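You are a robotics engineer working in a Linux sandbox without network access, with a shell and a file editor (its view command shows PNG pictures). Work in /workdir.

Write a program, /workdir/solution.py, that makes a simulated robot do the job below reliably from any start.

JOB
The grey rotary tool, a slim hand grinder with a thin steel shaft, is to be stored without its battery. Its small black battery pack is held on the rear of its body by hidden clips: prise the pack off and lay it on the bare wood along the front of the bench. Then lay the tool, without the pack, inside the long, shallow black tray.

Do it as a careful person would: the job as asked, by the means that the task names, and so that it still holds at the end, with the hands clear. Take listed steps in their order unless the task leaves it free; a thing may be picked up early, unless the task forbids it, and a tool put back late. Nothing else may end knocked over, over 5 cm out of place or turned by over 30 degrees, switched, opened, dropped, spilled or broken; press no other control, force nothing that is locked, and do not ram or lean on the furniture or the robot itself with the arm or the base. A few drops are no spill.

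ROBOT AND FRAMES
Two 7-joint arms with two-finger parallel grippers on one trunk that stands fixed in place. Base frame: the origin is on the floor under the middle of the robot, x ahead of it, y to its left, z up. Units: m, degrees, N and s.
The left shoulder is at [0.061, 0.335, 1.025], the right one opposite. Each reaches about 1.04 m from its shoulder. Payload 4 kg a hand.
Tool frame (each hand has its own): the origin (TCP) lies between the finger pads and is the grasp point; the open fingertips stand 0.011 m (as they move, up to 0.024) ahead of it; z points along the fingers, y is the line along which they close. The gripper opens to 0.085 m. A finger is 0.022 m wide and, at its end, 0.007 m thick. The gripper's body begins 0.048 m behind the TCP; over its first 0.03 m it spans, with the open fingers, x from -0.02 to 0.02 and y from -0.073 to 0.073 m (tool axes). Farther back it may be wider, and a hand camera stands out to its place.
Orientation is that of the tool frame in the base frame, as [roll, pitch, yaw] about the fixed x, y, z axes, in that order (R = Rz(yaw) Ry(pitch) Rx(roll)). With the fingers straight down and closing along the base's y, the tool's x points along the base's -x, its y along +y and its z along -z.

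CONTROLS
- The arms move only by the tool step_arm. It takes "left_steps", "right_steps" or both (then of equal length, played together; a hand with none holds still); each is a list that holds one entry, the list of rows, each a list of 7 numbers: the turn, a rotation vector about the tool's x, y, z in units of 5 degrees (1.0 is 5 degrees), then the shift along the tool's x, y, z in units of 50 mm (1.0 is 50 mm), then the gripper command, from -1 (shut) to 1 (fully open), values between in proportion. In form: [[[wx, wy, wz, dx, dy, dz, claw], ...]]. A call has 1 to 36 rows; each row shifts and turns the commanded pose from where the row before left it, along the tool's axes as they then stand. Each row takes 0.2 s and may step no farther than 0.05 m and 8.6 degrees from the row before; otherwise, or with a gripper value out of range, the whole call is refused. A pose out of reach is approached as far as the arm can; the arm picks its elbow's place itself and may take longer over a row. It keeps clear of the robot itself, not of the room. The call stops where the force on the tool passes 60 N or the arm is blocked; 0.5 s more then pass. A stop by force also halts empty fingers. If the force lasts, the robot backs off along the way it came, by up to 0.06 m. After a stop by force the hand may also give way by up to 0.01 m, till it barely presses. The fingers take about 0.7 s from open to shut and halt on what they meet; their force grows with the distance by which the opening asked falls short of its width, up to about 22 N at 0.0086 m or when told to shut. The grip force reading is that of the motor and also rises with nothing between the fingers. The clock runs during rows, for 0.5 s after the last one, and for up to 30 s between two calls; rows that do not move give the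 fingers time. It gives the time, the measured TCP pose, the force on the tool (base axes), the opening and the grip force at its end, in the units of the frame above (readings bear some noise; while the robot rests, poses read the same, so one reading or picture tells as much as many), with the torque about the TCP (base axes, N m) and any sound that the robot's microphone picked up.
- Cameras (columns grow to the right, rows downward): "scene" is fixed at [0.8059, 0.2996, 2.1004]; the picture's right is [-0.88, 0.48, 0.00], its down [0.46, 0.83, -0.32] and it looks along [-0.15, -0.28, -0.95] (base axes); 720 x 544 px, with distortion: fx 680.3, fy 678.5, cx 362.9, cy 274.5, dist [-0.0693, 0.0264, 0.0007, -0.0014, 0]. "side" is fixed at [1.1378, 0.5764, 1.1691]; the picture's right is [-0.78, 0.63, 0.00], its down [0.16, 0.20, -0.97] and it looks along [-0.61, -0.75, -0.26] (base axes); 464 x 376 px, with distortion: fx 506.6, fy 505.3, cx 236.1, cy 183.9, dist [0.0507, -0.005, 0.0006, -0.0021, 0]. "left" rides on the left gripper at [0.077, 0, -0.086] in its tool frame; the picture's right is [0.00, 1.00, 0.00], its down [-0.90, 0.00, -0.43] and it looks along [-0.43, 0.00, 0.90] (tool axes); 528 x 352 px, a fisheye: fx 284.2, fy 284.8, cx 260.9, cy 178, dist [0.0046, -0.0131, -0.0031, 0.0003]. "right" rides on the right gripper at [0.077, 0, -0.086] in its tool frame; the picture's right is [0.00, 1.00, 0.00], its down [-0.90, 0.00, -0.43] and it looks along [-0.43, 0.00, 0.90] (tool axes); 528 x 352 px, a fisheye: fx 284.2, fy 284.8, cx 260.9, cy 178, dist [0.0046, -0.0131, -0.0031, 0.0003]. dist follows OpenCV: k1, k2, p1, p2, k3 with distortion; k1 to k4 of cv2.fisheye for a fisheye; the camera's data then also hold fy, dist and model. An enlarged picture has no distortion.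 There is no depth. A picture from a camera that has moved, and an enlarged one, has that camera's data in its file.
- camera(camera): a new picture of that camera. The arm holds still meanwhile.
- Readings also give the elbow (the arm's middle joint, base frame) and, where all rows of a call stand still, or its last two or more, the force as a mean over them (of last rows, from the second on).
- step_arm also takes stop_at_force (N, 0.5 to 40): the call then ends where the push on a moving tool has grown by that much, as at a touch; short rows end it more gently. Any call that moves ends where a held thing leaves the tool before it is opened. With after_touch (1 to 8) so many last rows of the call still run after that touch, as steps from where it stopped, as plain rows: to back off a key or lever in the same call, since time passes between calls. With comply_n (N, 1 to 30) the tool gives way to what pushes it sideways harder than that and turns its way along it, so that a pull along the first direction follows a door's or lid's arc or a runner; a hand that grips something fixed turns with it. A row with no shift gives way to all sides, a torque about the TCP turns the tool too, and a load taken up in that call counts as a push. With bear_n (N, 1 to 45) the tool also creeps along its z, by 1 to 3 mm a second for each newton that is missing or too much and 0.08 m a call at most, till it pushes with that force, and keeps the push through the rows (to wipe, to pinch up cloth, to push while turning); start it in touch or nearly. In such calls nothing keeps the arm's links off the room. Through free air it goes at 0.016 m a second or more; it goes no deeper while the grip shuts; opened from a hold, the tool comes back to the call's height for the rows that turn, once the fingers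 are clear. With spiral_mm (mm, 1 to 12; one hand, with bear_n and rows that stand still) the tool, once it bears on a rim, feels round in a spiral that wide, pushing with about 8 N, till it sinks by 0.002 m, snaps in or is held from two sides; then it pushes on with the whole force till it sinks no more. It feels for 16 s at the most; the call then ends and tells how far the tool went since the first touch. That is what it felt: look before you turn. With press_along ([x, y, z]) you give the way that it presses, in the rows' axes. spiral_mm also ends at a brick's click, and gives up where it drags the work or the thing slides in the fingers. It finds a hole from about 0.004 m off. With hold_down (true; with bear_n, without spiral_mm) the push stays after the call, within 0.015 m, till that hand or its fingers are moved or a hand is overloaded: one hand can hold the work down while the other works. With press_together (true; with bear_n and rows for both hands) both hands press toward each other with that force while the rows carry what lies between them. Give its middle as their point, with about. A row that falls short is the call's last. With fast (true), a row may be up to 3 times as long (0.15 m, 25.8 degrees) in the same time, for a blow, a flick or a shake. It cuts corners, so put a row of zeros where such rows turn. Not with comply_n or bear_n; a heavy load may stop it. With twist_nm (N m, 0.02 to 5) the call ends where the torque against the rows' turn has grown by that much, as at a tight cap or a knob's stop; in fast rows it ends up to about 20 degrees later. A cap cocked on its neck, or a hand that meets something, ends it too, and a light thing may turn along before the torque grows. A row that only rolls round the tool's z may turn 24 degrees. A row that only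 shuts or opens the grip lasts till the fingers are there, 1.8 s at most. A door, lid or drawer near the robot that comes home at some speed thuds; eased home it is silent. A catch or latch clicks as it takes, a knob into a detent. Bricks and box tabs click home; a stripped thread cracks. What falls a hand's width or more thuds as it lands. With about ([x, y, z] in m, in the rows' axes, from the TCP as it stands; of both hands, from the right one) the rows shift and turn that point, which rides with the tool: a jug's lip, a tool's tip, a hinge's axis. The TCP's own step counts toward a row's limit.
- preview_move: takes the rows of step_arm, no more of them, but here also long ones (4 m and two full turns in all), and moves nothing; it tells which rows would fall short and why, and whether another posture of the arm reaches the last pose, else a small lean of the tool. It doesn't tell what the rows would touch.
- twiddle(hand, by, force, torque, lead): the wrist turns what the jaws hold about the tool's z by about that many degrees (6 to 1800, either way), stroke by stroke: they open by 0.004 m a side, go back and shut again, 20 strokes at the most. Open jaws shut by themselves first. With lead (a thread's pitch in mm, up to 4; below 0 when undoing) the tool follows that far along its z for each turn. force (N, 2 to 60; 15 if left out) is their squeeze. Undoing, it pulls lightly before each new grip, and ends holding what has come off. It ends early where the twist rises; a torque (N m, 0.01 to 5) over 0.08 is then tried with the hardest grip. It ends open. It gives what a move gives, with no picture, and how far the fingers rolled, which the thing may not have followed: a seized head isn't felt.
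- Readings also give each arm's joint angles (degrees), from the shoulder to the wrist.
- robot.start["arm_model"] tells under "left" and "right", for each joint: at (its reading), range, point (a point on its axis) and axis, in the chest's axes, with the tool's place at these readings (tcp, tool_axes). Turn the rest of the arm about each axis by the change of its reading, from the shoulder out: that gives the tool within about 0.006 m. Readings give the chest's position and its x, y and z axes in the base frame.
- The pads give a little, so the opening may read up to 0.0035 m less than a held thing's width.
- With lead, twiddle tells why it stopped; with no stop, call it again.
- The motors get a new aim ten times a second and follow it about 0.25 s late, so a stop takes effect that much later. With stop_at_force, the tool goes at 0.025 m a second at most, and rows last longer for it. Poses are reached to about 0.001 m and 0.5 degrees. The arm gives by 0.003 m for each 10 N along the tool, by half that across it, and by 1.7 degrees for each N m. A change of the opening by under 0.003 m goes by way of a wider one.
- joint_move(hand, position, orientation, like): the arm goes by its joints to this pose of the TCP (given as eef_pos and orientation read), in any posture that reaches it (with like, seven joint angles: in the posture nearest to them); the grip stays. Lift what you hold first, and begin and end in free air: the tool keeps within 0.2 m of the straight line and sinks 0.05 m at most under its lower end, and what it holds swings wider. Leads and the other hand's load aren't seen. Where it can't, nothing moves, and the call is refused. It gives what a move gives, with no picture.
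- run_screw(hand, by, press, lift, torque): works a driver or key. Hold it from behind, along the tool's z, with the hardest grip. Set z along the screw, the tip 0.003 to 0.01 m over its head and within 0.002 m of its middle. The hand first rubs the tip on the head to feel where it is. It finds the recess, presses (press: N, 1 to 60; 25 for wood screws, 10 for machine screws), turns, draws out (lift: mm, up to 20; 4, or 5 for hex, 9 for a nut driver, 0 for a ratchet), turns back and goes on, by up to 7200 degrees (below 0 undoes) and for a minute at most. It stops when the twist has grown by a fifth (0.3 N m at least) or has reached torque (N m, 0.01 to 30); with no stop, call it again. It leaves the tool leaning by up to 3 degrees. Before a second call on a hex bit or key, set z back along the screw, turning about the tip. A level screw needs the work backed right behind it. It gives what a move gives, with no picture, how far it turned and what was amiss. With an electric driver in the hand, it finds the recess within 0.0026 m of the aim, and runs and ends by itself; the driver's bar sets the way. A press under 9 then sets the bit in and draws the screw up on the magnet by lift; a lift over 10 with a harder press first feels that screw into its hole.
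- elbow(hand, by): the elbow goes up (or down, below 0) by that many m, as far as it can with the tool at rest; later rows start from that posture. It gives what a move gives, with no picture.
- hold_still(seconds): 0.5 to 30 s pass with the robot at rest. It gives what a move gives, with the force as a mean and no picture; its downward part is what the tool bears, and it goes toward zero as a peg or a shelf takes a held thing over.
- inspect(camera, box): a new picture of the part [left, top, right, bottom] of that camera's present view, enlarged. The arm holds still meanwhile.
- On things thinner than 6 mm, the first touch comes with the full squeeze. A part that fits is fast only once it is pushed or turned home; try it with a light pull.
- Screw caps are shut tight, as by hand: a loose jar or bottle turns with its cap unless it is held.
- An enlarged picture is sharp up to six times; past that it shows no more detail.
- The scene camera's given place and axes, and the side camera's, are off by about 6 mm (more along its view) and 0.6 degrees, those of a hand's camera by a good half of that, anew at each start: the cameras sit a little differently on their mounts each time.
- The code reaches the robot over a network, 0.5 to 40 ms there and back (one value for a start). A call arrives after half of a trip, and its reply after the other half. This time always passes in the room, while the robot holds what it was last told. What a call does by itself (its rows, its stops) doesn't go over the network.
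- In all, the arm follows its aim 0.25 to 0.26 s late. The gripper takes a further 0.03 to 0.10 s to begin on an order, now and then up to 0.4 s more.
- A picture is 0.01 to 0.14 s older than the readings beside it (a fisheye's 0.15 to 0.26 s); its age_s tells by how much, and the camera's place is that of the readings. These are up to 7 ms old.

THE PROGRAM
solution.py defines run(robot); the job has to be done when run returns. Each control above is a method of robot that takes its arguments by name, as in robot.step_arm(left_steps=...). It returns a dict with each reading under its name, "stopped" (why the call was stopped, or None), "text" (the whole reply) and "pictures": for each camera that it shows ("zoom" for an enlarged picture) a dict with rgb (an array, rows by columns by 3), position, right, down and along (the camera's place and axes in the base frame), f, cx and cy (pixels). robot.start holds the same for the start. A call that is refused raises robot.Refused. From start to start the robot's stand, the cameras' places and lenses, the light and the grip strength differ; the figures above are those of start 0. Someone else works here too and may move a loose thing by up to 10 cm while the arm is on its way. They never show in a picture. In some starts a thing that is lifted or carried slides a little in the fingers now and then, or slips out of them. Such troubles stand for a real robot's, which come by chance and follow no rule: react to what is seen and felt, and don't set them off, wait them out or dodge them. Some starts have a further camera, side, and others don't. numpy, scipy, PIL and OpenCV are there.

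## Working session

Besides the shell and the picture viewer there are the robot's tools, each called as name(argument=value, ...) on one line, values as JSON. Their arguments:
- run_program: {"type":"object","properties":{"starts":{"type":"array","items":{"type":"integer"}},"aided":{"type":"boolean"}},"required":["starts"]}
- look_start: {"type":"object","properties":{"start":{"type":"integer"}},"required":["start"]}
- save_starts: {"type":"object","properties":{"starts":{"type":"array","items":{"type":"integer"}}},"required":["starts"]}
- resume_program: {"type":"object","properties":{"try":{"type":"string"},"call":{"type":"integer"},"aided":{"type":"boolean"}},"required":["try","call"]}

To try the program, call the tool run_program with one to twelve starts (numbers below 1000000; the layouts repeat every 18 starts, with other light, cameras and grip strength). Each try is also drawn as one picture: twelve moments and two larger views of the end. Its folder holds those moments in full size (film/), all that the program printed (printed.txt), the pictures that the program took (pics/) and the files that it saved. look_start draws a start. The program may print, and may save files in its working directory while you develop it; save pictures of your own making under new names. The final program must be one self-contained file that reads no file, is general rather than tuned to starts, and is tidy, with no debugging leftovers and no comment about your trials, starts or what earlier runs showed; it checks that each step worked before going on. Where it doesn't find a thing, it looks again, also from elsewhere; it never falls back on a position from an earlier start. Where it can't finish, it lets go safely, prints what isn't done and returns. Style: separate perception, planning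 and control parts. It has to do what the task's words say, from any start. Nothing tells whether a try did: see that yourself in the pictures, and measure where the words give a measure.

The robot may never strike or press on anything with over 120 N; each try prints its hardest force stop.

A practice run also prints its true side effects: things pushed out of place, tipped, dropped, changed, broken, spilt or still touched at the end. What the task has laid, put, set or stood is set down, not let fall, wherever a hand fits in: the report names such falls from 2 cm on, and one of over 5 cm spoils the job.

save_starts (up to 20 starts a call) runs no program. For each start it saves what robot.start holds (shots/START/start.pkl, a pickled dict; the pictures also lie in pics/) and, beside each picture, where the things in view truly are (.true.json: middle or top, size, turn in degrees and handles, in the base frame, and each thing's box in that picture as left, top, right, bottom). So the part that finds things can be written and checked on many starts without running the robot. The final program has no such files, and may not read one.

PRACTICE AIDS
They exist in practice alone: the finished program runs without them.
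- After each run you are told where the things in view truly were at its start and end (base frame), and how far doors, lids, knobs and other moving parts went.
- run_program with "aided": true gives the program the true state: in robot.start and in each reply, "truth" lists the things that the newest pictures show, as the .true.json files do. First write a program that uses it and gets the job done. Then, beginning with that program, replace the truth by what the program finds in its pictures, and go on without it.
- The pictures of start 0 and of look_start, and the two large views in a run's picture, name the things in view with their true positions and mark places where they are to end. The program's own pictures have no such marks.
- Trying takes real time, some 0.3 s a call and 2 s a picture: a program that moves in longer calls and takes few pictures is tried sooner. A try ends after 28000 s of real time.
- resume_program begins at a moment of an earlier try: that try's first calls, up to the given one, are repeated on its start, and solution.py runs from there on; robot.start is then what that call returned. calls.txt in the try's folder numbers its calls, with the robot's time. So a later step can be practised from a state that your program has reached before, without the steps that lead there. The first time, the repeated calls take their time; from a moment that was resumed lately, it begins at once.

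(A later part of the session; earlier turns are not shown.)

View /tmp/m0.png

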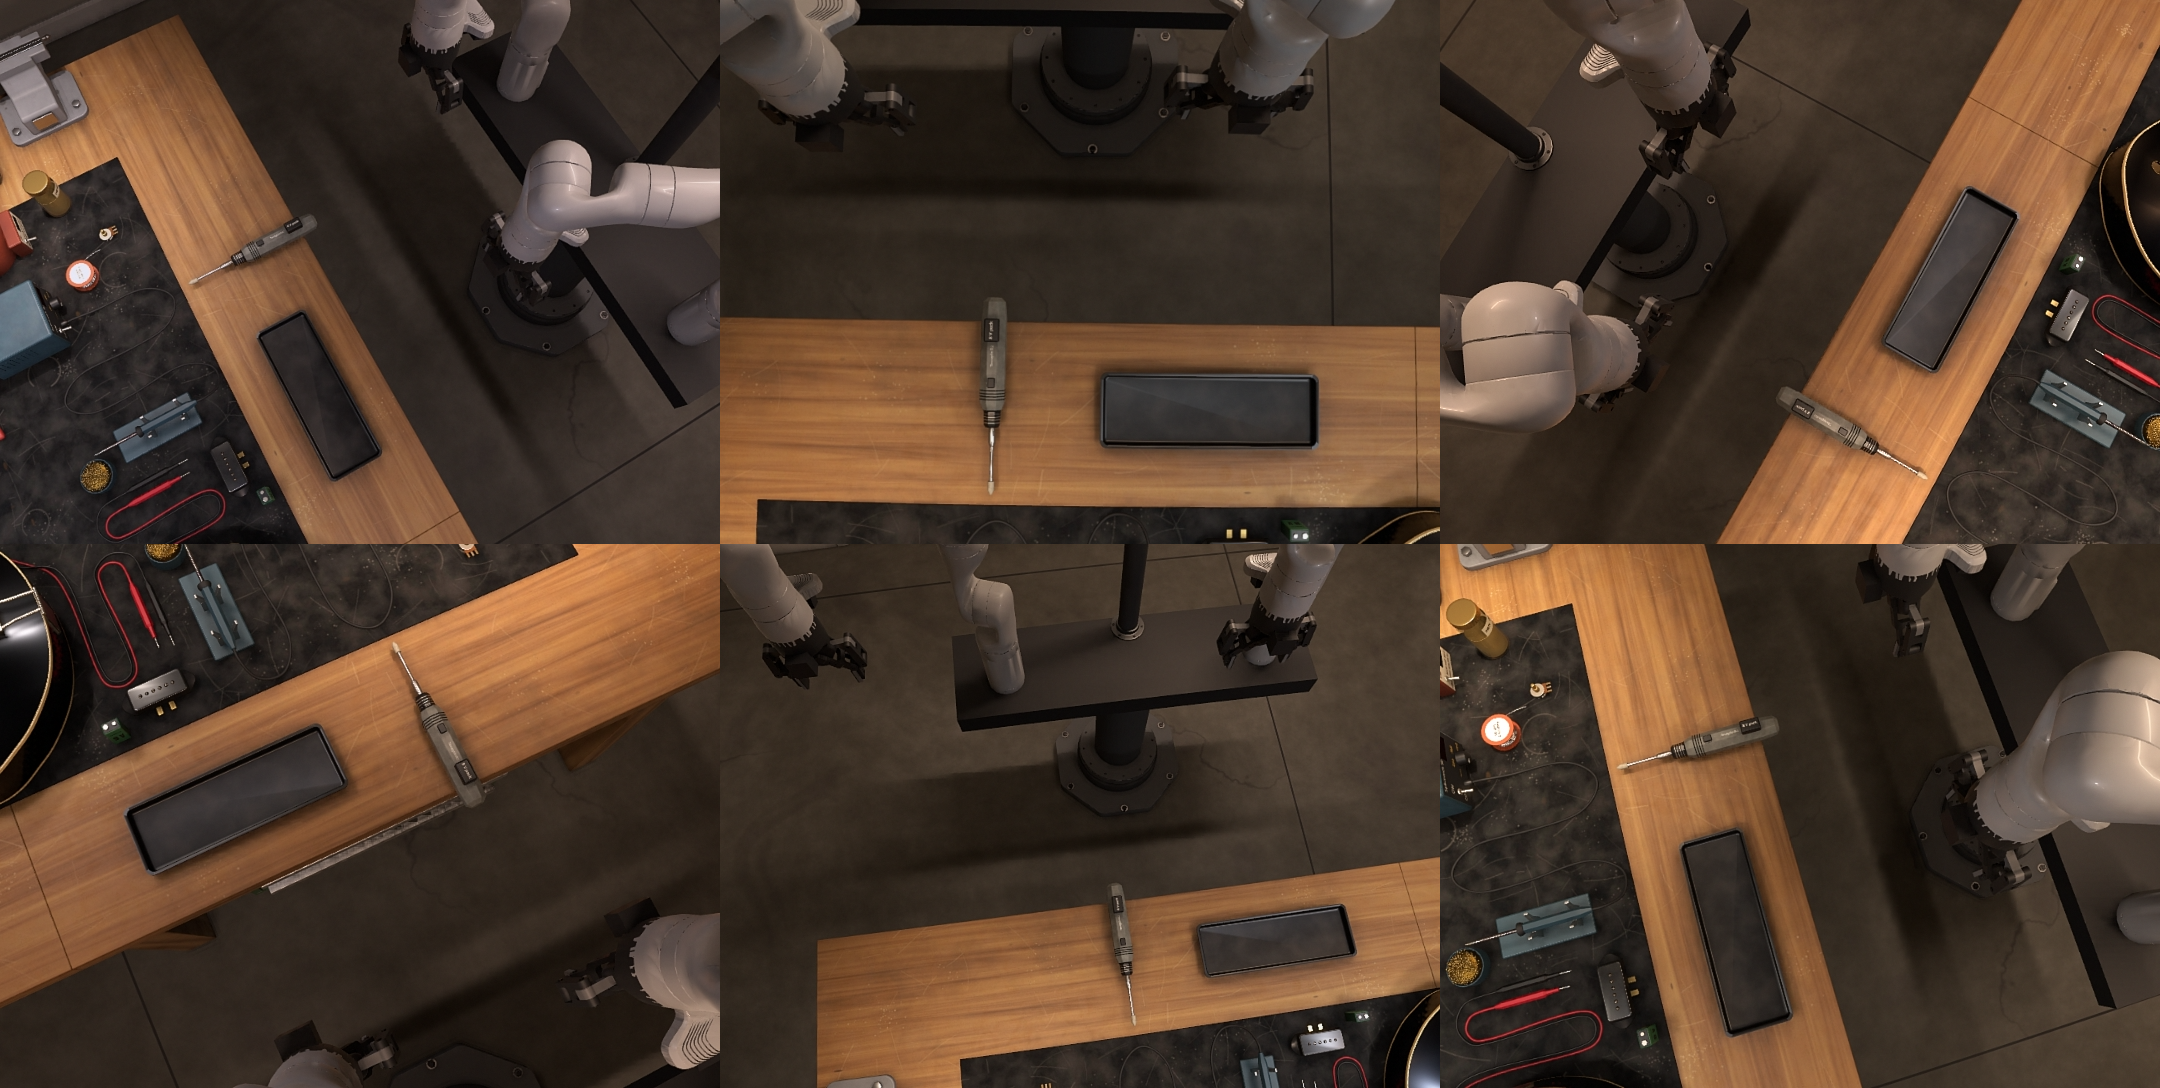

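View /tmp/m1.png

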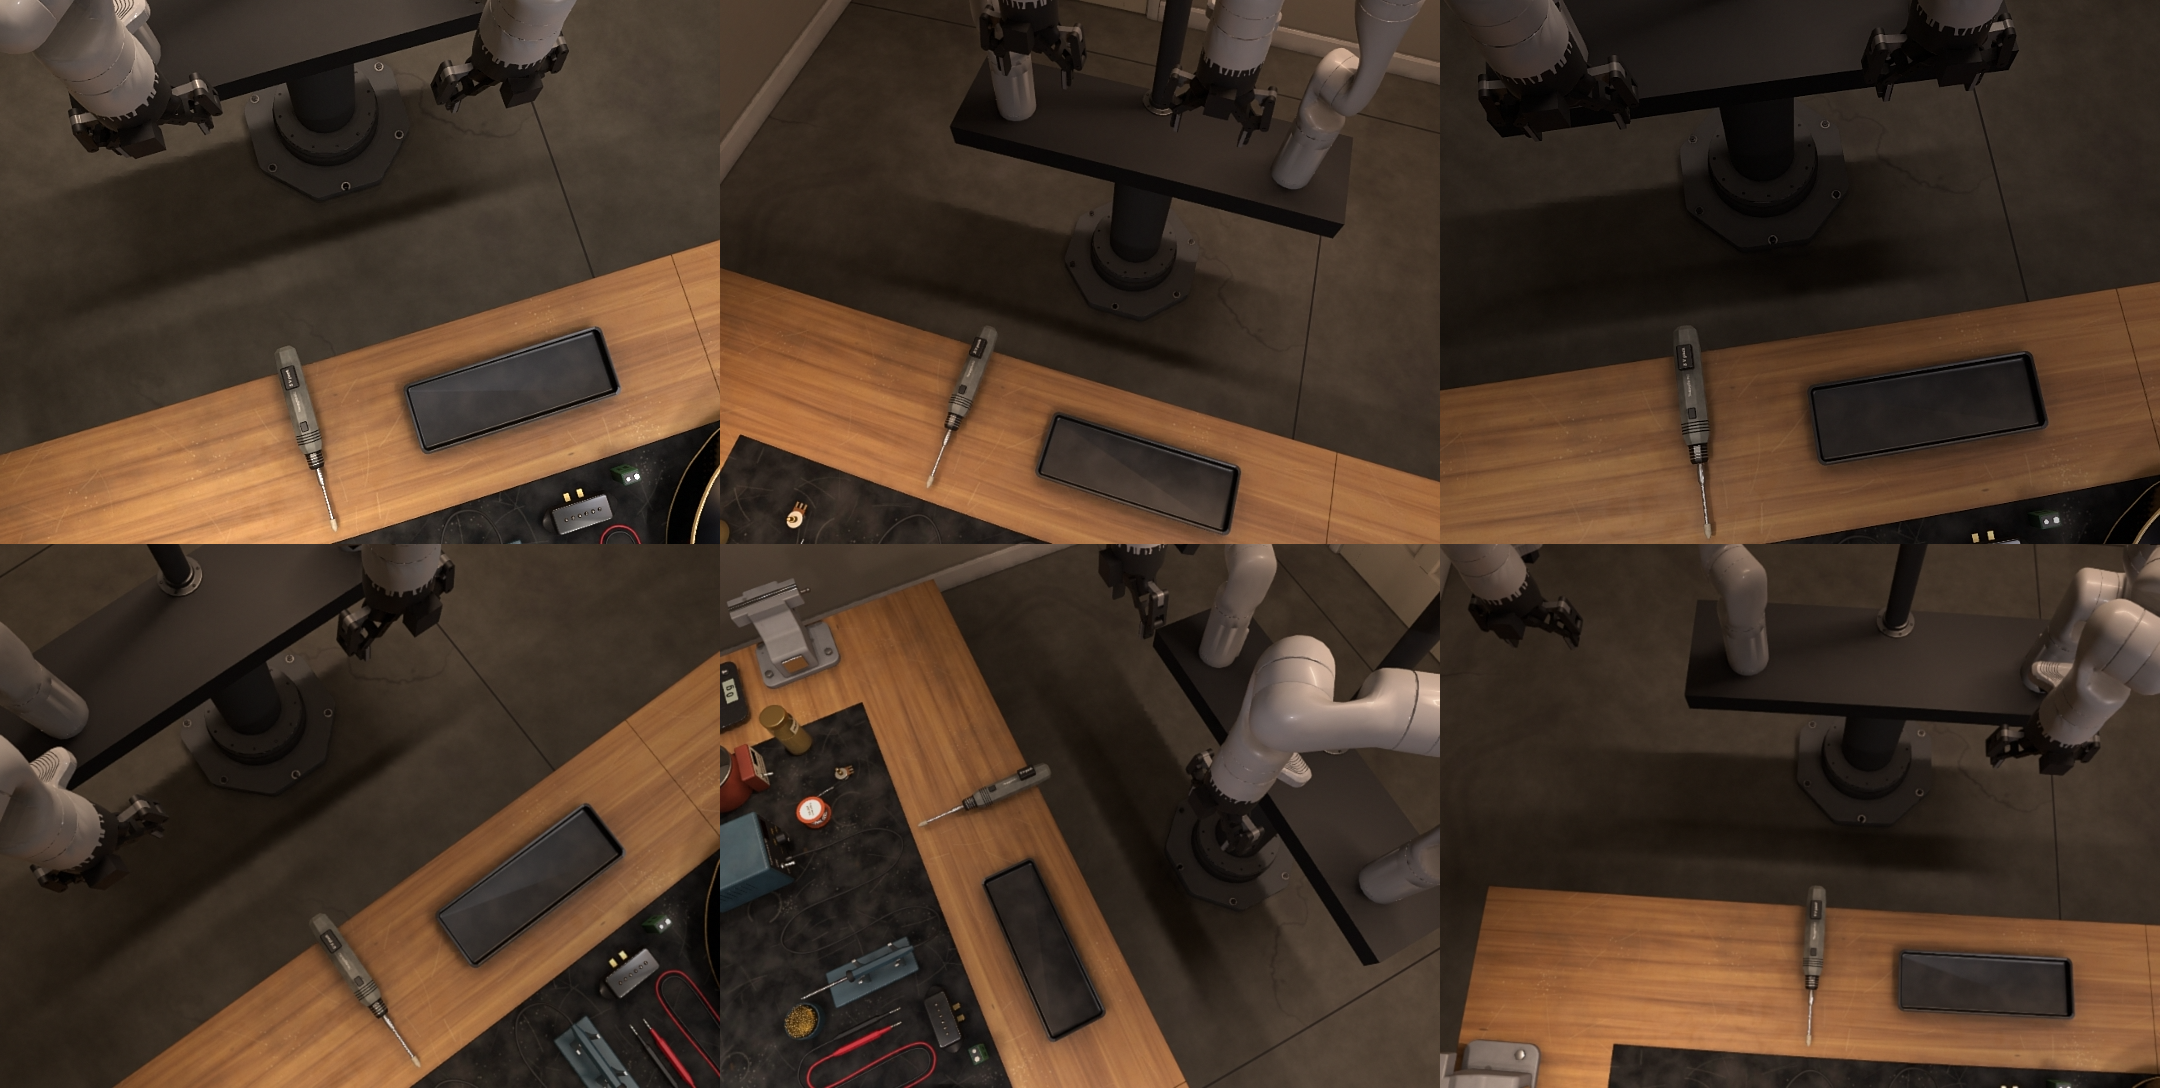

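View /tmp/m2.png

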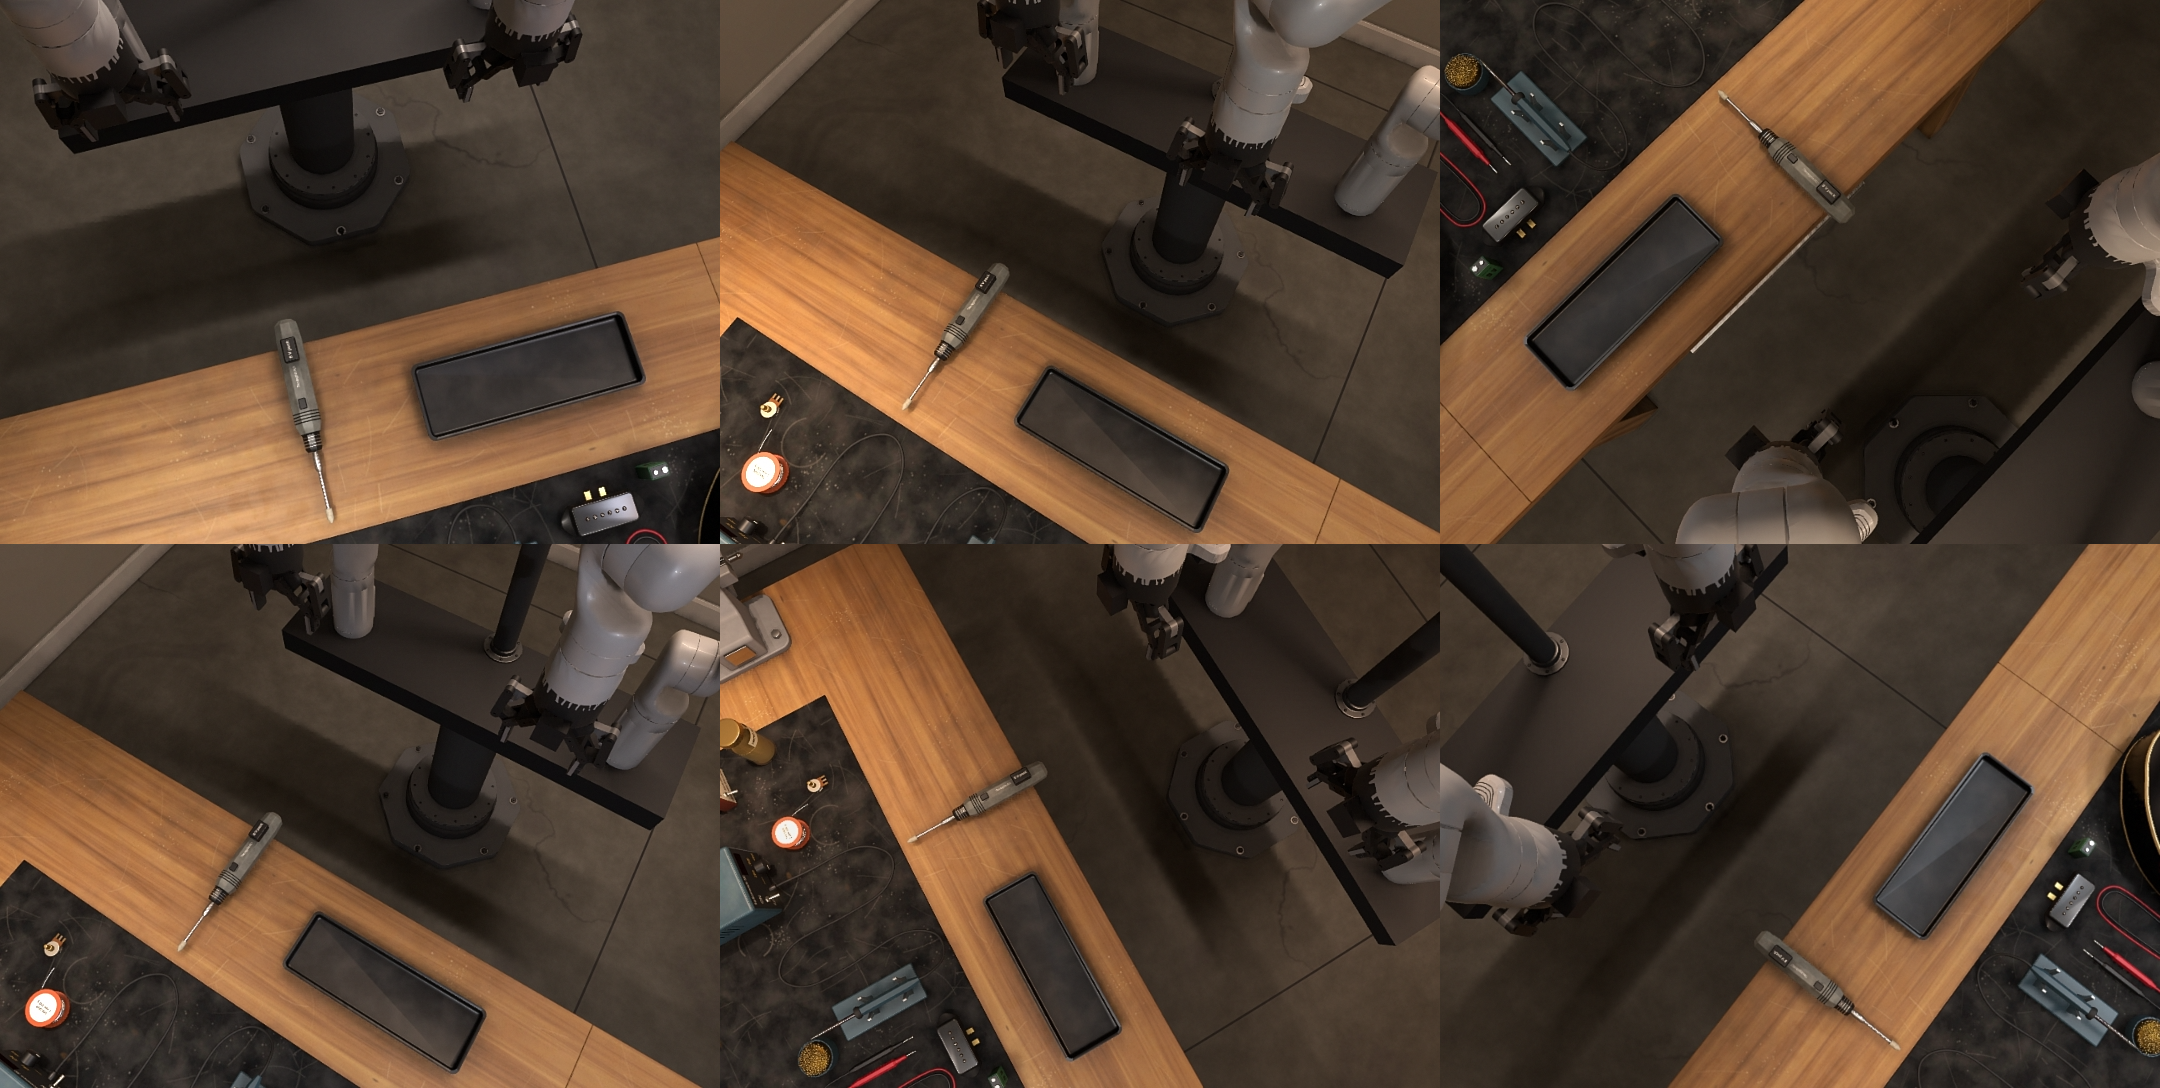

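```bash
mkdir -p /workdir/dev; cd /workdir; cat > dev/lib.py <<'EOF'
import numpy as np, json
from scipy.spatial.transform import Rotation as Rot
class R:
    def __init__(s, robot):
        s.r=robot; s.last=robot.start; s.grip={'left':1.0,'right':1.0}
    def pose(s,h):
        return np.array(s.last[h+'_eef_pos'],float), Rot.from_euler('xyz',s.last[h+'_orientation'],degrees=True).as_matrix()
    def rows(s,h,wps,step=0.04,ang=7.5,grip=None):
        p,Rm=s.pose(h); rows=[]
        g=s.grip[h] if grip is None else grip
        for P,Q in wps:
            P=np.array(P,float)
            rv=Rot.from_matrix(Rm.T@Q).as_rotvec()
            n=max(1,int(np.ceil(max(np.linalg.norm(P-p)/step,np.degrees(np.linalg.norm(rv))/ang))))
            d=(P-p)/n; dR=Rot.from_rotvec(rv/n).as_matrix()
            for i in range(n):
                rows.append([*(np.degrees(rv/n)/5),*(Rm.T@d/0.05),g])
                Rm=Rm@dR; p=p+d
        return [[float(x) for x in r] for r in rows]
    def go(s,h,P,Q=None,step=0.04,ang=7.5,grip=None,**kw):
        if Q is None: Q=s.pose(h)[1]
        if grip is not None: s.grip[h]=grip
        rows=s.rows(h,[(P,Q)],step,ang)
        while rows:
            s.last=s.r.step_arm(**{h+'_steps':[rows[:36]]},**kw); rows=rows[36:]
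            if s.last['stopped']: break
        s.show(h,'go')
        return s.last
    def claw(s,h,g,n=3):
        s.grip[h]=g
        s.last=s.r.step_arm(**{h+'_steps':[[[0,0,0,0,0,0,g]]*n]}); s.show(h,'claw'); return s.last
    def show(s,h,tag):
        l=s.last
        print(tag,h,'t',l['time'],l[h+'_eef_pos'],l[h+'_orientation'],'F',l[h+'_wrist_force'],'T',l[h+'_ft_torque'],'w',l[h+'_grip_width'],l[h+'_grasp_force'],'stop',l['stopped'],{k:v for k,v in l.items() if 'sound' in k or 'heard' in k})
def frame(z,y):
    z=np.array(z,float); z/=np.linalg.norm(z); y=np.array(y,float); y-=z*(y@z); y/=np.linalg.norm(y)
    return np.c_[np.cross(y,z),y,z]
DOWN=frame([0,0,-1],[0,1,0])
def thing(rep,name):
    for t in rep['truth']['things'] if isinstance(rep['truth'],dict) else rep['truth']:
        if t['name']==name and 'centre' in t: return t
EOF
cat > dev/e1.py <<'EOF'
def run(robot):
    r=R(robot)
    print(robot.start['truth'])
    z=robot.inspect(camera='scene',box=[180,190,330,300])
    print(z['text']); print({k:(v if k!='rgb' else v.shape) for k,v in z['pictures']['zoom'].items()})
    robot.inspect(camera='side',box=[20,170,200,270])
    robot.inspect(camera='side',box=[115,180,195,240])
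    a=r.go('right',[0.74,-0.2,1.02],DOWN)
    print(a['text']); print(a.keys(), a['pictures'].keys())
    robot.camera(camera='right')
    r.go('right',[0.72,-0.2,0.95],DOWN)
    robot.camera(camera='right')
    robot.inspect(camera='right',box=[180,60,340,220])
    Q=frame([0,-0.5,-1],[-1,0,0])
    r.go('right',[0.70,-0.2,1.0],DOWN)
    r.go('right',[0.70,-0.19,0.97],Q)
    robot.camera(camera='right')
    robot.inspect(camera='right',box=[130,60,400,240])
EOF
cat dev/lib.py dev/e1.py > solution.py
```

```text
(no output)
```

run_program(starts=[0], aided=true)

```text
start 0: the program ran to its end; ended at 7 s after 12 calls; force stops 0; side effects: none; picture: runs/002_start0/film.png
truly, at the start (base frame, m): rotary tool middle [0.736, -0.2, 0.877], turned 180.0 degrees; bench front strip top [0.805, 0.4, 0.86], turned -90.0 degrees; black tool tray top [0.8, 0.1, 0.863], turned -90.0 degrees; rotary tool battery pack middle [0.692, -0.2, 0.901], turned 180.0 degrees; black tool tray middle [0.8, 0.1, 0.869], turned -90.0 degrees; rotary tool switch middle [0.763, -0.2, 0.897], slid to 0.0 (shut 0.0, open 0.012)
truly, at the end (base frame, m): rotary tool middle [0.736, -0.2, 0.877], turned 180.0 degrees; bench front strip top [0.805, 0.4, 0.86], turned -90.0 degrees; black tool tray top [0.8, 0.1, 0.863], turned -90.0 degrees; rotary tool battery pack middle [0.692, -0.2, 0.901], turned 180.0 degrees; rotary tool switch middle [0.763, -0.2, 0.897], slid to 0.0 (shut 0.0, open 0.012); rotary tool spindle middle [0.865, -0.2, 0.877], turned to 0.0 degrees (shut 0.0, open 360.0); black tool tray middle [0.8, 0.1, 0.869], turned -90.0 degrees; spare volume pot middle [1.014, -0.375, 0.873], turned -90.0 degrees; soldering iron cord middle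 [1.06, -0.125, 0.868]; top tool chest drawer middle [0.911, -0.12, 0.651], slid to 0.0 (shut 0.0, open 0.375); solder reel middle [1.077, -0.317, 0.877], turned -90.0 degrees; soldering iron middle [1.091, 0.015, 0.904], turned 0.0 degrees
truly, parts that move: rotary tool switch slides from 0 (shut) to 12 (open) mm: 0 at the start, 0 to 0 on the way, 0 at the end; rotary tool spindle turns from 0 (shut) to 360 (open) degrees: 0 at the start, 0 to 0 on the way, 0 at the end; top tool chest drawer slides from 0 (shut) to 375 (open) mm: 0 at the start, 0 to 0 on the way, 0 at the end; second tool chest drawer slides from 0 (shut) to 375 (open) mm: 0 at the start, 0 to 0 on the way, 0 at the end; soldering station switch turns from -20 (shut) to 20 (open) degrees: -20 at the start, -20 to -20 on the way, -20 at the end
0, 'tilt': 0, 'foot_top_z': [0.86, 0.878]}, {'name': 'rotary tool switch', 'centre': [0.763, -0.2, 0.897], 'handles': [[0.763, -0.2, 0.897]], 'moves': 'slides', 'axis': [-1.0, 0.0, 0.0], 'now': 0.0, 'shut_open': [0.0, 0.012]}]
4.77 times; it has an f, cx and cy of its own
{'position': array([0.8059, 0.2996, 2.1004]), 'right': array([-0.8768,  0.4808,  0.    ]), 'down': array([ 0.4557,  0.831 , -0.3189]), 'along': array([-0.1533, -0.2796, -0.9478]), 'f': 3245.5, 'cx': 876.9, 'cy': 415.3, 'age_s': 0.097, 'rgb': (546, 720, 3)}
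go right t 3.3 [0.7136, -0.2026, 1.0278] [180.0, 0.1, -180.0] F [0.1, -0.4, 0.0] T [0.03, 0.01, -0.01] w 0.0854 0.0 stop None {}
time: 3.3
left_eef_pos: [0.4469, 0.1079, 1.0778]
left_orientation: [-180.0, 0.0, 180.0]
left_wrist_force: [-0.1, -0.1, 0.3]
left_ft_torque: [-0.03, 0.02, 0.03]
left_grip_width: 0.085
left_grasp_force: 0.1
left_joint angles: [11.9, 20.7, -26.6, 77.4, 9.2, 84.0, 142.0]
left_elbow: [0.2024, 0.3069, 1.4226]
right_eef_pos: [0.7136, -0.2026, 1.0278]
right_orientation: [180.0, 0.1, -180.0]
right_wrist_force: [0.1, -0.4, 0.0]
right_ft_torque: [0.03, 0.01, -0.01]
right_grip_width: 0.0854
right_grasp_force: 0.0
right_joint angles: [10.9, 65.2, -44.5, 1.1, 44.2, 113.9, 168.3]
right_elbow: [0.4344, -0.2648, 1.205]
right hand out of reach, approached as far as the arm can: row 9 (row 9: joint 4 at its end (1 is at the shoulder); short by 0.028 m and 0.0 degrees)
right joints allow a turn about the tool's z of: [340.0, 0.0]
chest position: [-0.0001, -0.0001, 1.0249]
chest axes: [[1.0, 0.0, 0.0], [0.0, 1.0, 0.0], [0.0, 0.0, 1.0]]
dict_keys(['stopped', 'text', 'time', 'left_eef_pos', 'left_orientation', 'left_wrist_force', 'left_ft_torque', 'left_grip_width', 'left_grasp_force', 'left_joint angles', 'left_elbow', 'right_eef_pos', 'right_orientation', 'right_wrist_force', 'right_ft_torque', 'right_grip_width', 'right_grasp_force', 'right_joint angles', 'right_elbow', 'right hand out of reach, approached as far as the arm can', "right joints allow a turn about the tool's z of", 'chest position', 'chest axes', 'truth', 'pictures']) dict_keys([])
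go right t 4.7 [0.7201, -0.1981, 0.9505] [180.0, 0.0, -180.0] F [0.2, 0.3, -0.2] T [-0.04, 0.04, -0.01] w 0.0854 0.1 stop None {}
go right t 5.7 [0.6986, -0.2003, 1.0005] [180.0, 0.1, -180.0] F [0.1, 0.1, 0.4] T [0.0, -0.02, -0.01] w 0.0854 0.1 stop None {}
go right t 7.0 [0.6992, -0.1986, 0.9945] [-176.8, -3.8, -164.9] F [-0.5, 0.6, -0.1] T [-0.02, -0.03, 0.0] w 0.0854 0.0 stop None {}
```

```bash
cd /workdir; ls runs/002_start0 runs/002_start0/*; cat runs/002_start0/calls.txt; head -c 2500 runs/002_start0/printed.txt
```

```text
runs/002_start0/calls.txt
runs/002_start0/film.png
runs/002_start0/printed.txt
runs/002_start0/solution.py

runs/002_start0:
calls.txt
film
film.png
pics
printed.txt
solution.py

runs/002_start0/film:
00_0s.png
01_0s.png
02_0s.png
03_6s.png
04_6s.png
05_6s.png
06_6s.png
07_6s.png
08_6s.png
09_7s.png
10_7s.png
11_7s.png

runs/002_start0/pics:
000_left.json
000_left.png
000_right.json
000_right.png
000_scene.json
000_scene.png
000_side.json
000_side.png
001_zoom.json
001_zoom.png
002_zoom.json
002_zoom.png
003_zoom.json
003_zoom.png
005_right.json
005_right.png
007_right.json
007_right.png
008_zoom.json
008_zoom.png
012_right.json
012_right.png
013_zoom.json
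013_zoom.png
1 0.1 s inspect
2 0.1 s inspect
3 0.2 s inspect
4 3.3 s step_arm
5 3.3 s camera
6 4.7 s step_arm
7 4.7 s camera
8 4.8 s inspect
9 5.7 s step_arm
10 7.0 s step_arm
11 7.1 s camera
12 7.1 s inspect
[{'name': 'rotary tool', 'centre': [0.736, -0.2, 0.877], 'size': [0.178, 0.034, 0.034], 'yaw': 180.0, 'tilt': 0, 'foot_top_z': [0.86, 0.894]}, {'name': 'bench front strip', 'top': [0.805, 0.4, 0.86], 'size': [2.3, 0.24], 'yaw': -90.0}, {'name': 'black tool tray', 'top': [0.8, 0.1, 0.863], 'size': [0.28, 0.084], 'yaw': -90.0}, {'name': 'rotary tool battery pack', 'centre': [0.692, -0.2, 0.901], 'size': [0.032, 0.02, 0.014], 'yaw': 180.0, 'tilt': 0, 'foot_top_z': [0.894, 0.908]}, {'name': 'black tool tray', 'centre': [0.8, 0.1, 0.869], 'size': [0.3, 0.1, 0.018], 'yaw': -90.0, 'tilt': 0, 'foot_top_z': [0.86, 0.878]}, {'name': 'rotary tool switch', 'centre': [0.763, -0.2, 0.897], 'handles': [[0.763, -0.2, 0.897]], 'moves': 'slides', 'axis': [-1.0, 0.0, 0.0], 'now': 0.0, 'shut_open': [0.0, 0.012]}]
4.77 times; it has an f, cx and cy of its own
{'position': array([0.8059, 0.2996, 2.1004]), 'right': array([-0.8768,  0.4808,  0.    ]), 'down': array([ 0.4557,  0.831 , -0.3189]), 'along': array([-0.1533, -0.2796, -0.9478]), 'f': 3245.5, 'cx': 876.9, 'cy': 415.3, 'age_s': 0.097, 'rgb': (546, 720, 3)}
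go right t 3.3 [0.7136, -0.2026, 1.0278] [180.0, 0.1, -180.0] F [0.1, -0.4, 0.0] T [0.03, 0.01, -0.01] w 0.0854 0.0 stop None {}
time: 3.3
left_eef_pos: [0.4469, 0.1079, 1.0778]
left_orientation: [-180.0, 0.0, 180.0]
left_wrist_force: [-0.1, -0.1, 0.3]
left_ft_torque: [-0.03, 0.02, 0.03]
left_grip_width: 0.085
left_grasp_force: 0.1
left_joint angles: [11.9, 20.7, -26.6, 77.4, 9.2, 84.0, 142.0]
left_elbow: [0.2024, 0.3069, 1.4226]
right_eef_pos: [0.7136, -0.2026, 1.0278]
right_orientation: [180.0, 0.1, -180.0]
right_wrist_force: [0.1, -0.4, 0.0]
right_ft_torque: [0.03, 0.01, -0.01]
right_grip_width: 0.0854
right_grasp_force: 0.0
right_joint angles: [10.9, 65.2, -44.5, 1.1, 44.2, 113.9, 168.3]
right_elbow: [0.4344, -0.2648, 1.205]
right hand out of reach, approached as far as the arm can: row 9 (row 9: joint 4 at its end (1 is at the shoulder); short by 0.028 m and 0.0 degrees)
right joints allow a turn about the tool's z of: [340.0, 0.0]
chest position: [-0.0001, -0.0001, 1.0249]
chest axes: [[1.0, 0.0, 0.0], [0.0, 1.0, 0.0], [0.0, 0.0, 1.0]]
dict_keys(['stopped', 'text', 'time', 'left_eef_pos', 'left_orientation', 'left_wrist_force', 'left_ft_torque', 'left_grip_width', 'left_grasp_force', 'left_joint angles', 'left_elbow', 'right_eef_pos', 'right_orientation', 'right_wrist_force', 'right_ft_torque', 'right_grip_width', 'right_grasp_force', 'right_joint angles', 'right_
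```

View /workdir/runs/002_start0/film.png

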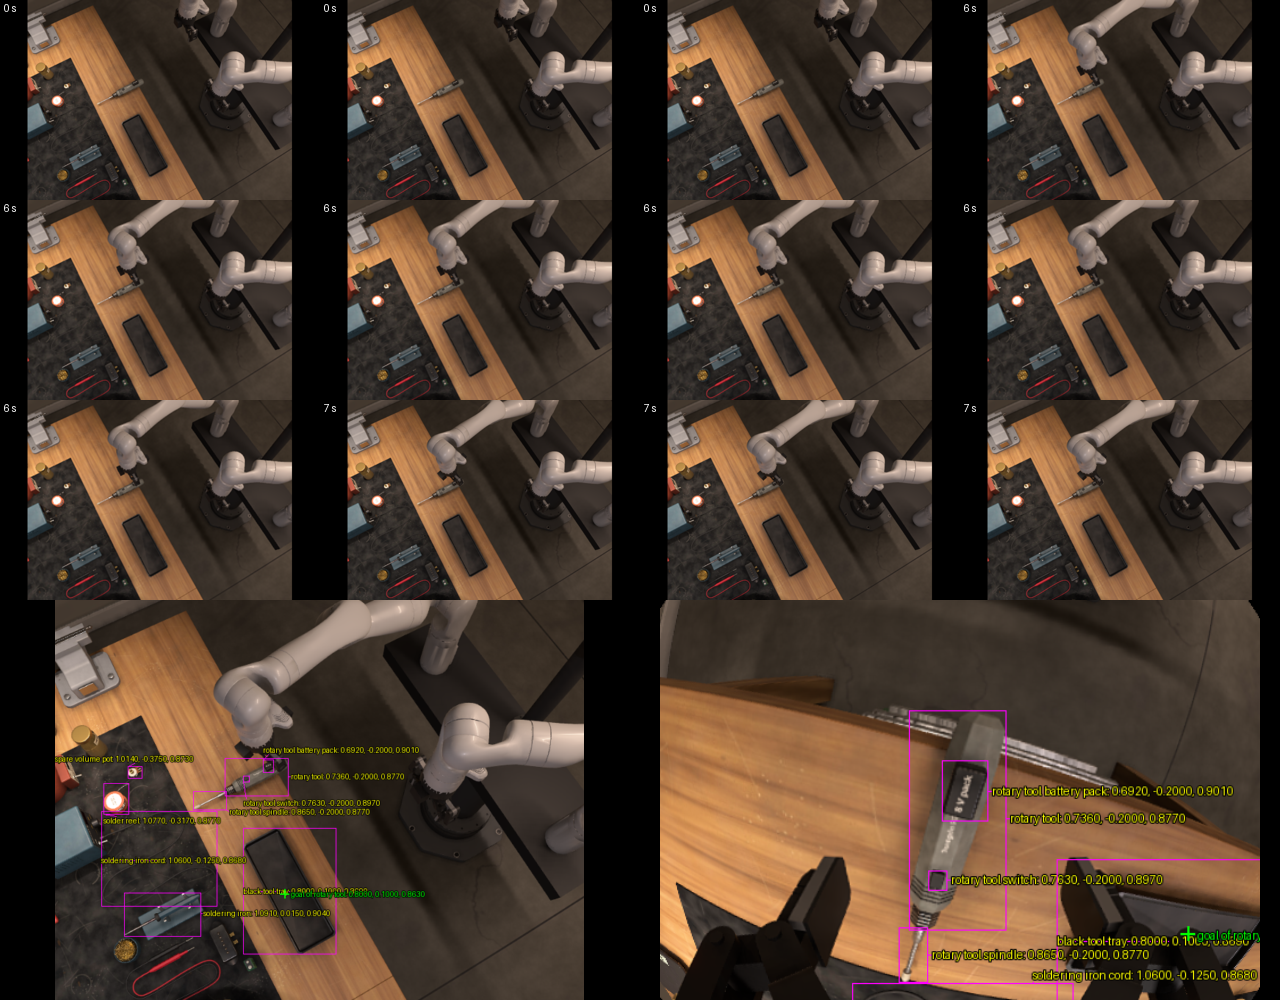

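```bash
cd /workdir; cat > dev/mont.py <<'EOF'
import sys
from PIL import Image
def mont(files,out,cols=3,w=720,h=546):
    rows=(len(files)+cols-1)//cols
    W=Image.new('RGB',(w*cols,h*rows))
    for i,f in enumerate(files):
        im=Image.open(f).convert('RGB') if isinstance(f,str) else Image.fromarray(f)
        s=min(w/im.width,h/im.height); im=im.resize((int(im.width*s),int(im.height*s)),Image.LANCZOS)
        W.paste(im,((i%cols)*w,(i//cols)*h))
    W.save(out)
if __name__=='__main__':
    mont(sys.argv[3:],sys.argv[1],int(sys.argv[2]))
EOF
cd runs/002_start0/pics; python3 ../../../dev/mont.py /tmp/a.png 3 001_zoom.png 002_zoom.png 003_zoom.png 005_right.png 007_right.png 008_zoom.png; cat 008_zoom.json
```

```text
{"position": [0.6433, -0.1984, 1.0364], "right": [0.0008, 1.0, 0.0002], "down": [0.9031, -0.0008, 0.4293], "along": [0.4293, -0.0002, -0.9031], "f": 857.7, "cx": 267.0, "cy": 392.6, "age_s": 0.233}
```

View /tmp/a.png

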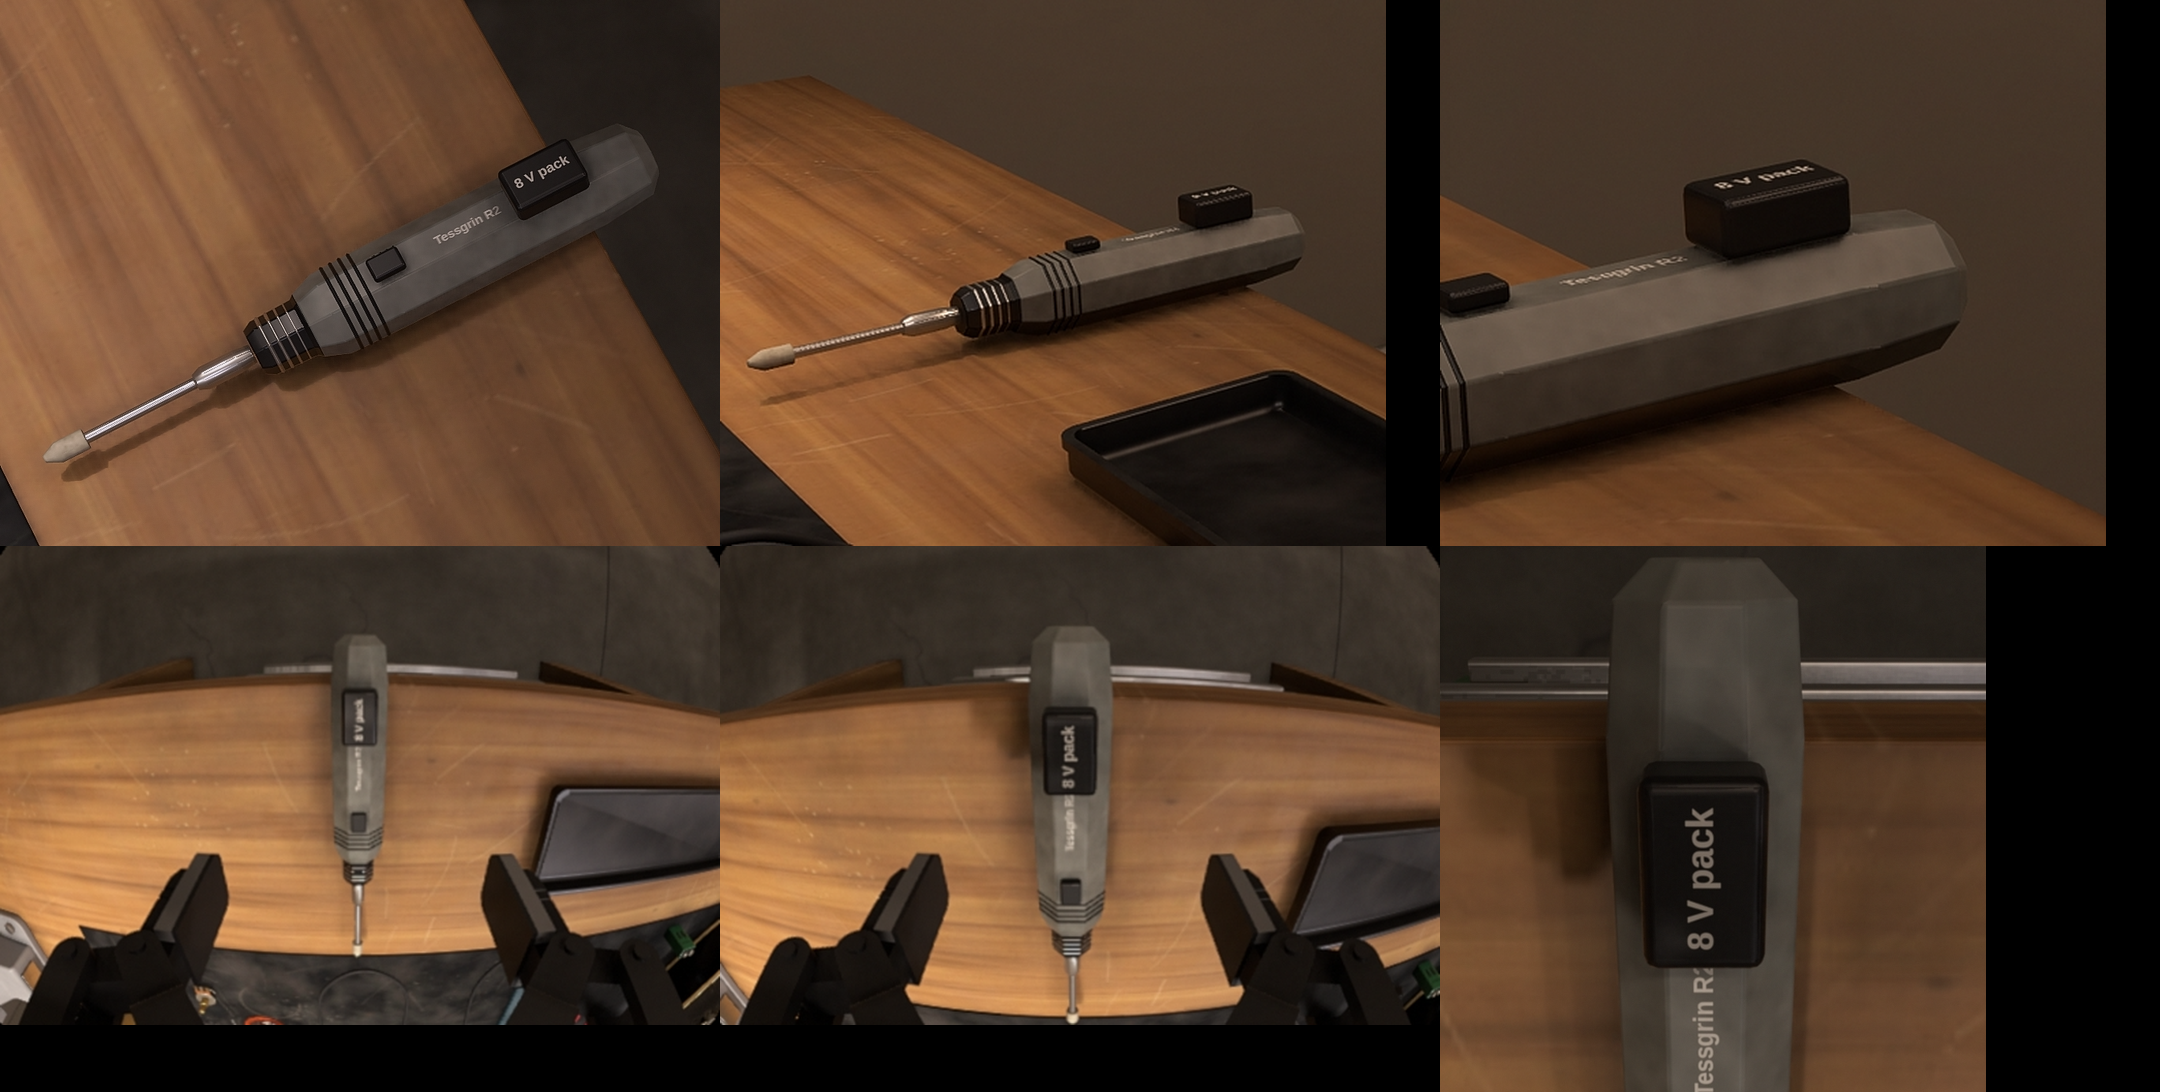

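```bash
cd /workdir; cat > dev/e2.py <<'EOF'
def run(robot):
    r=R(robot)
    r.go('right',[0.68,-0.2,0.98],DOWN)
    a=np.radians(15)
    Q=frame([np.cos(a),0,-np.sin(a)],[0,1,0])
    z=Q[:,2]
    P=np.array([0.668,-0.2,0.877])
    x=r.go('left',[0.55,-0.0,0.95],Q); print(x['text'])
    x=r.go('left',P-0.07*z,Q,grip=0.5); print(x['text'])
    x=r.go('left',P,Q,step=0.02,stop_at_force=8); print(x['text'])
    r.claw('left',-1)
    robot.camera(camera='left')
    robot.camera(camera='side')
    r.go('right',[0.692,-0.2,0.95],DOWN,grip=-0.05)
    x=r.go('right',[0.692,-0.2,0.919],DOWN,step=0.02,stop_at_force=6); print(x['text'])
    robot.camera(camera='right')
    robot.inspect(camera='side',box=[90,140,230,250])
    x=r.claw('right',-1); print(x['text'])
    robot.inspect(camera='side',box=[90,140,230,250])
EOF
cat dev/lib.py dev/e2.py > solution.py
```

```text
(no output)
```

run_program(starts=[0], aided=true)

```text
start 0: the program ran to its end; ended at 19 s after 13 calls; force stops 0; side effects: rotary tool is still touched; rotary pack is still touched; picture: runs/003_start0/film.png
truly, at the start (base frame, m): rotary tool middle [0.736, -0.2, 0.877], turned 180.0 degrees; bench front strip top [0.805, 0.4, 0.86], turned -90.0 degrees; black tool tray top [0.8, 0.1, 0.863], turned -90.0 degrees; rotary tool battery pack middle [0.692, -0.2, 0.901], turned 180.0 degrees; black tool tray middle [0.8, 0.1, 0.869], turned -90.0 degrees; rotary tool switch middle [0.763, -0.2, 0.897], slid to 0.0 (shut 0.0, open 0.012)
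truly, at the end (base frame, m): rotary tool middle [0.737, -0.2, 0.877], turned -179.0 degrees; bench front strip top [0.805, 0.4, 0.86], turned -90.0 degrees; black tool tray top [0.8, 0.1, 0.863], turned -90.0 degrees; rotary tool battery pack middle [0.693, -0.2, 0.901], turned -179.0 degrees; rotary tool switch middle [0.764, -0.199, 0.897], slid to 0.0 (shut 0.0, open 0.012); rotary tool spindle middle [0.865, -0.198, 0.877], turned to -0.0 degrees (shut 0.0, open 360.0); black tool tray middle [0.8, 0.1, 0.869], turned -90.0 degrees; top tool chest drawer middle [0.911, -0.12, 0.651], slid to 0.0 (shut 0.0, open 0.375); spare volume pot middle [1.014, -0.375, 0.873], turned -90.0 degrees; soldering iron cord middle [1.06, -0.125, 0.868]; second tool chest drawer middle [0.911, -0.12, 0.586], slid to 0.0 (shut 0.0, open 0.375); solder reel middle [1.077, -0.317, 0.877], turned -90.0 degrees; soldering iron middle [1.091, 0.015, 0.904], turned 0.0 degrees; third tool chest drawer middle [0.911, -0.12, 0.521], slid to 0.0 (shut 0.0, open 0.375); soldering iron stand middle [1.08, 0.015, 0.889], turned -90.0 degrees
truly, parts that move: rotary tool switch slides from 0 (shut) to 12 (open) mm: 0 at the start, 0 to 0 on the way, 0 at the end; rotary tool spindle turns from 0 (shut) to 360 (open) degrees: 0 at the start, 0 to 0 on the way, -0 at the end; top tool chest drawer slides from 0 (shut) to 375 (open) mm: 0 at the start, 0 to 0 on the way, 0 at the end; second tool chest drawer slides from 0 (shut) to 375 (open) mm: 0 at the start, 0 to 0 on the way, 0 at the end; third tool chest drawer slides from 0 (shut) to 375 (open) mm: 0 at the start, 0 to 0 on the way, 0 at the end
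dth: 0.0854
right_grasp_force: 0.1
right_joint angles: [-2.4, 56.0, -49.4, 41.4, 39.1, 93.7, 152.2]
right_elbow: [0.404, -0.3522, 1.264]
left joints allow a turn about the tool's z of: [130.0, -230.0]
chest position: [-0.0001, -0.0001, 1.0249]
chest axes: [[1.0, 0.0, 0.0], [0.0, 1.0, 0.0], [0.0, 0.0, 1.0]]
claw left t 13.8 [0.6665, -0.2006, 0.8765] [-179.8, 75.0, 180.0] F [-1.3, -1.3, 2.5] T [0.03, 0.06, 0.05] w 0.0339 21.9 stop None {}
go right t 15.1 [0.6911, -0.1986, 0.9504] [-180.0, 0.1, 179.9] F [0.0, 0.6, -0.8] T [0.0, -0.01, 0.01] w 0.0401 0.1 stop None {}
go right t 16.9 [0.6921, -0.2003, 0.919] [-180.0, 0.1, 179.9] F [-0.4, 0.8, -0.2] T [-0.03, 0.02, -0.03] w 0.0401 0.0 stop None {}
time: 16.9
left_eef_pos: [0.6665, -0.2005, 0.8765]
left_orientation: [-179.8, 75.1, 180.0]
left_wrist_force: [-1.0, -0.6, 2.9]
left_ft_torque: [0.05, 0.01, -0.05]
left_grip_width: 0.0339
left_grasp_force: 21.7
left_joint angles: [57.8, 68.6, -4.2, 66.7, 104.0, 60.5, 46.2]
left_elbow: [0.2739, 0.0032, 1.1795]
right_eef_pos: [0.6921, -0.2003, 0.919]
right_orientation: [-180.0, 0.1, 179.9]
right_wrist_force: [-0.4, 0.8, -0.2]
right_ft_torque: [-0.03, 0.02, -0.03]
right_grip_width: 0.0401
right_grasp_force: 0.0
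right_joint angles: [-3.1, 59.6, -48.1, 45.5, 40.0, 86.7, 150.9]
right_elbow: [0.4174, -0.3551, 1.2455]
right joints allow a turn about the tool's z of: [350.0, -30.0]
chest position: [-0.0002, -0.0001, 1.0249]
chest axes: [[1.0, 0.0, 0.0001], [0.0, 1.0, 0.0], [-0.0001, 0.0, 1.0]]
claw right t 18.5 [0.6921, -0.2003, 0.9193] [-180.0, 0.1, 180.0] F [-0.8, 0.8, -0.7] T [-0.03, 0.01, 0.0] w 0.0205 21.9 stop None {}
time: 18.5
left_eef_pos: [0.6666, -0.2003, 0.8765]
left_orientation: [-179.8, 75.1, 180.0]
left_wrist_force: [-0.8, -0.6, 2.7]
left_mean force: [-0.53, -0.5, 3.21]
left_ft_torque: [0.03, 0.06, -0.03]
left_grip_width: 0.0339
left_grasp_force: 22.2
left_joint angles: [57.8, 68.6, -4.2, 66.8, 104.1, 60.5, 46.1]
left_elbow: [0.2739, 0.0032, 1.1795]
right_eef_pos: [0.6921, -0.2003, 0.9193]
right_orientation: [-180.0, 0.1, 180.0]
right_wrist_force: [-0.8, 0.8, -0.7]
right_mean force: [-0.15, -0.33, 0.35]
right_ft_torque: [-0.03, 0.01, 0.0]
right_grip_width: 0.0205
right_grasp_force: 21.9
right_joint angles: [-3.1, 59.6, -48.1, 45.5, 40.0, 86.7, 151.0]
right_elbow: [0.4194, -0.3558, 1.2415]
right joints allow a turn about the tool's z of: [350.0, -30.0]
chest position: [-0.0002, -0.0001, 1.0249]
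chest axes: [[1.0, 0.0, 0.0001], [0.0, 1.0, 0.0], [-0.0001, 0.0, 1.0]]
```

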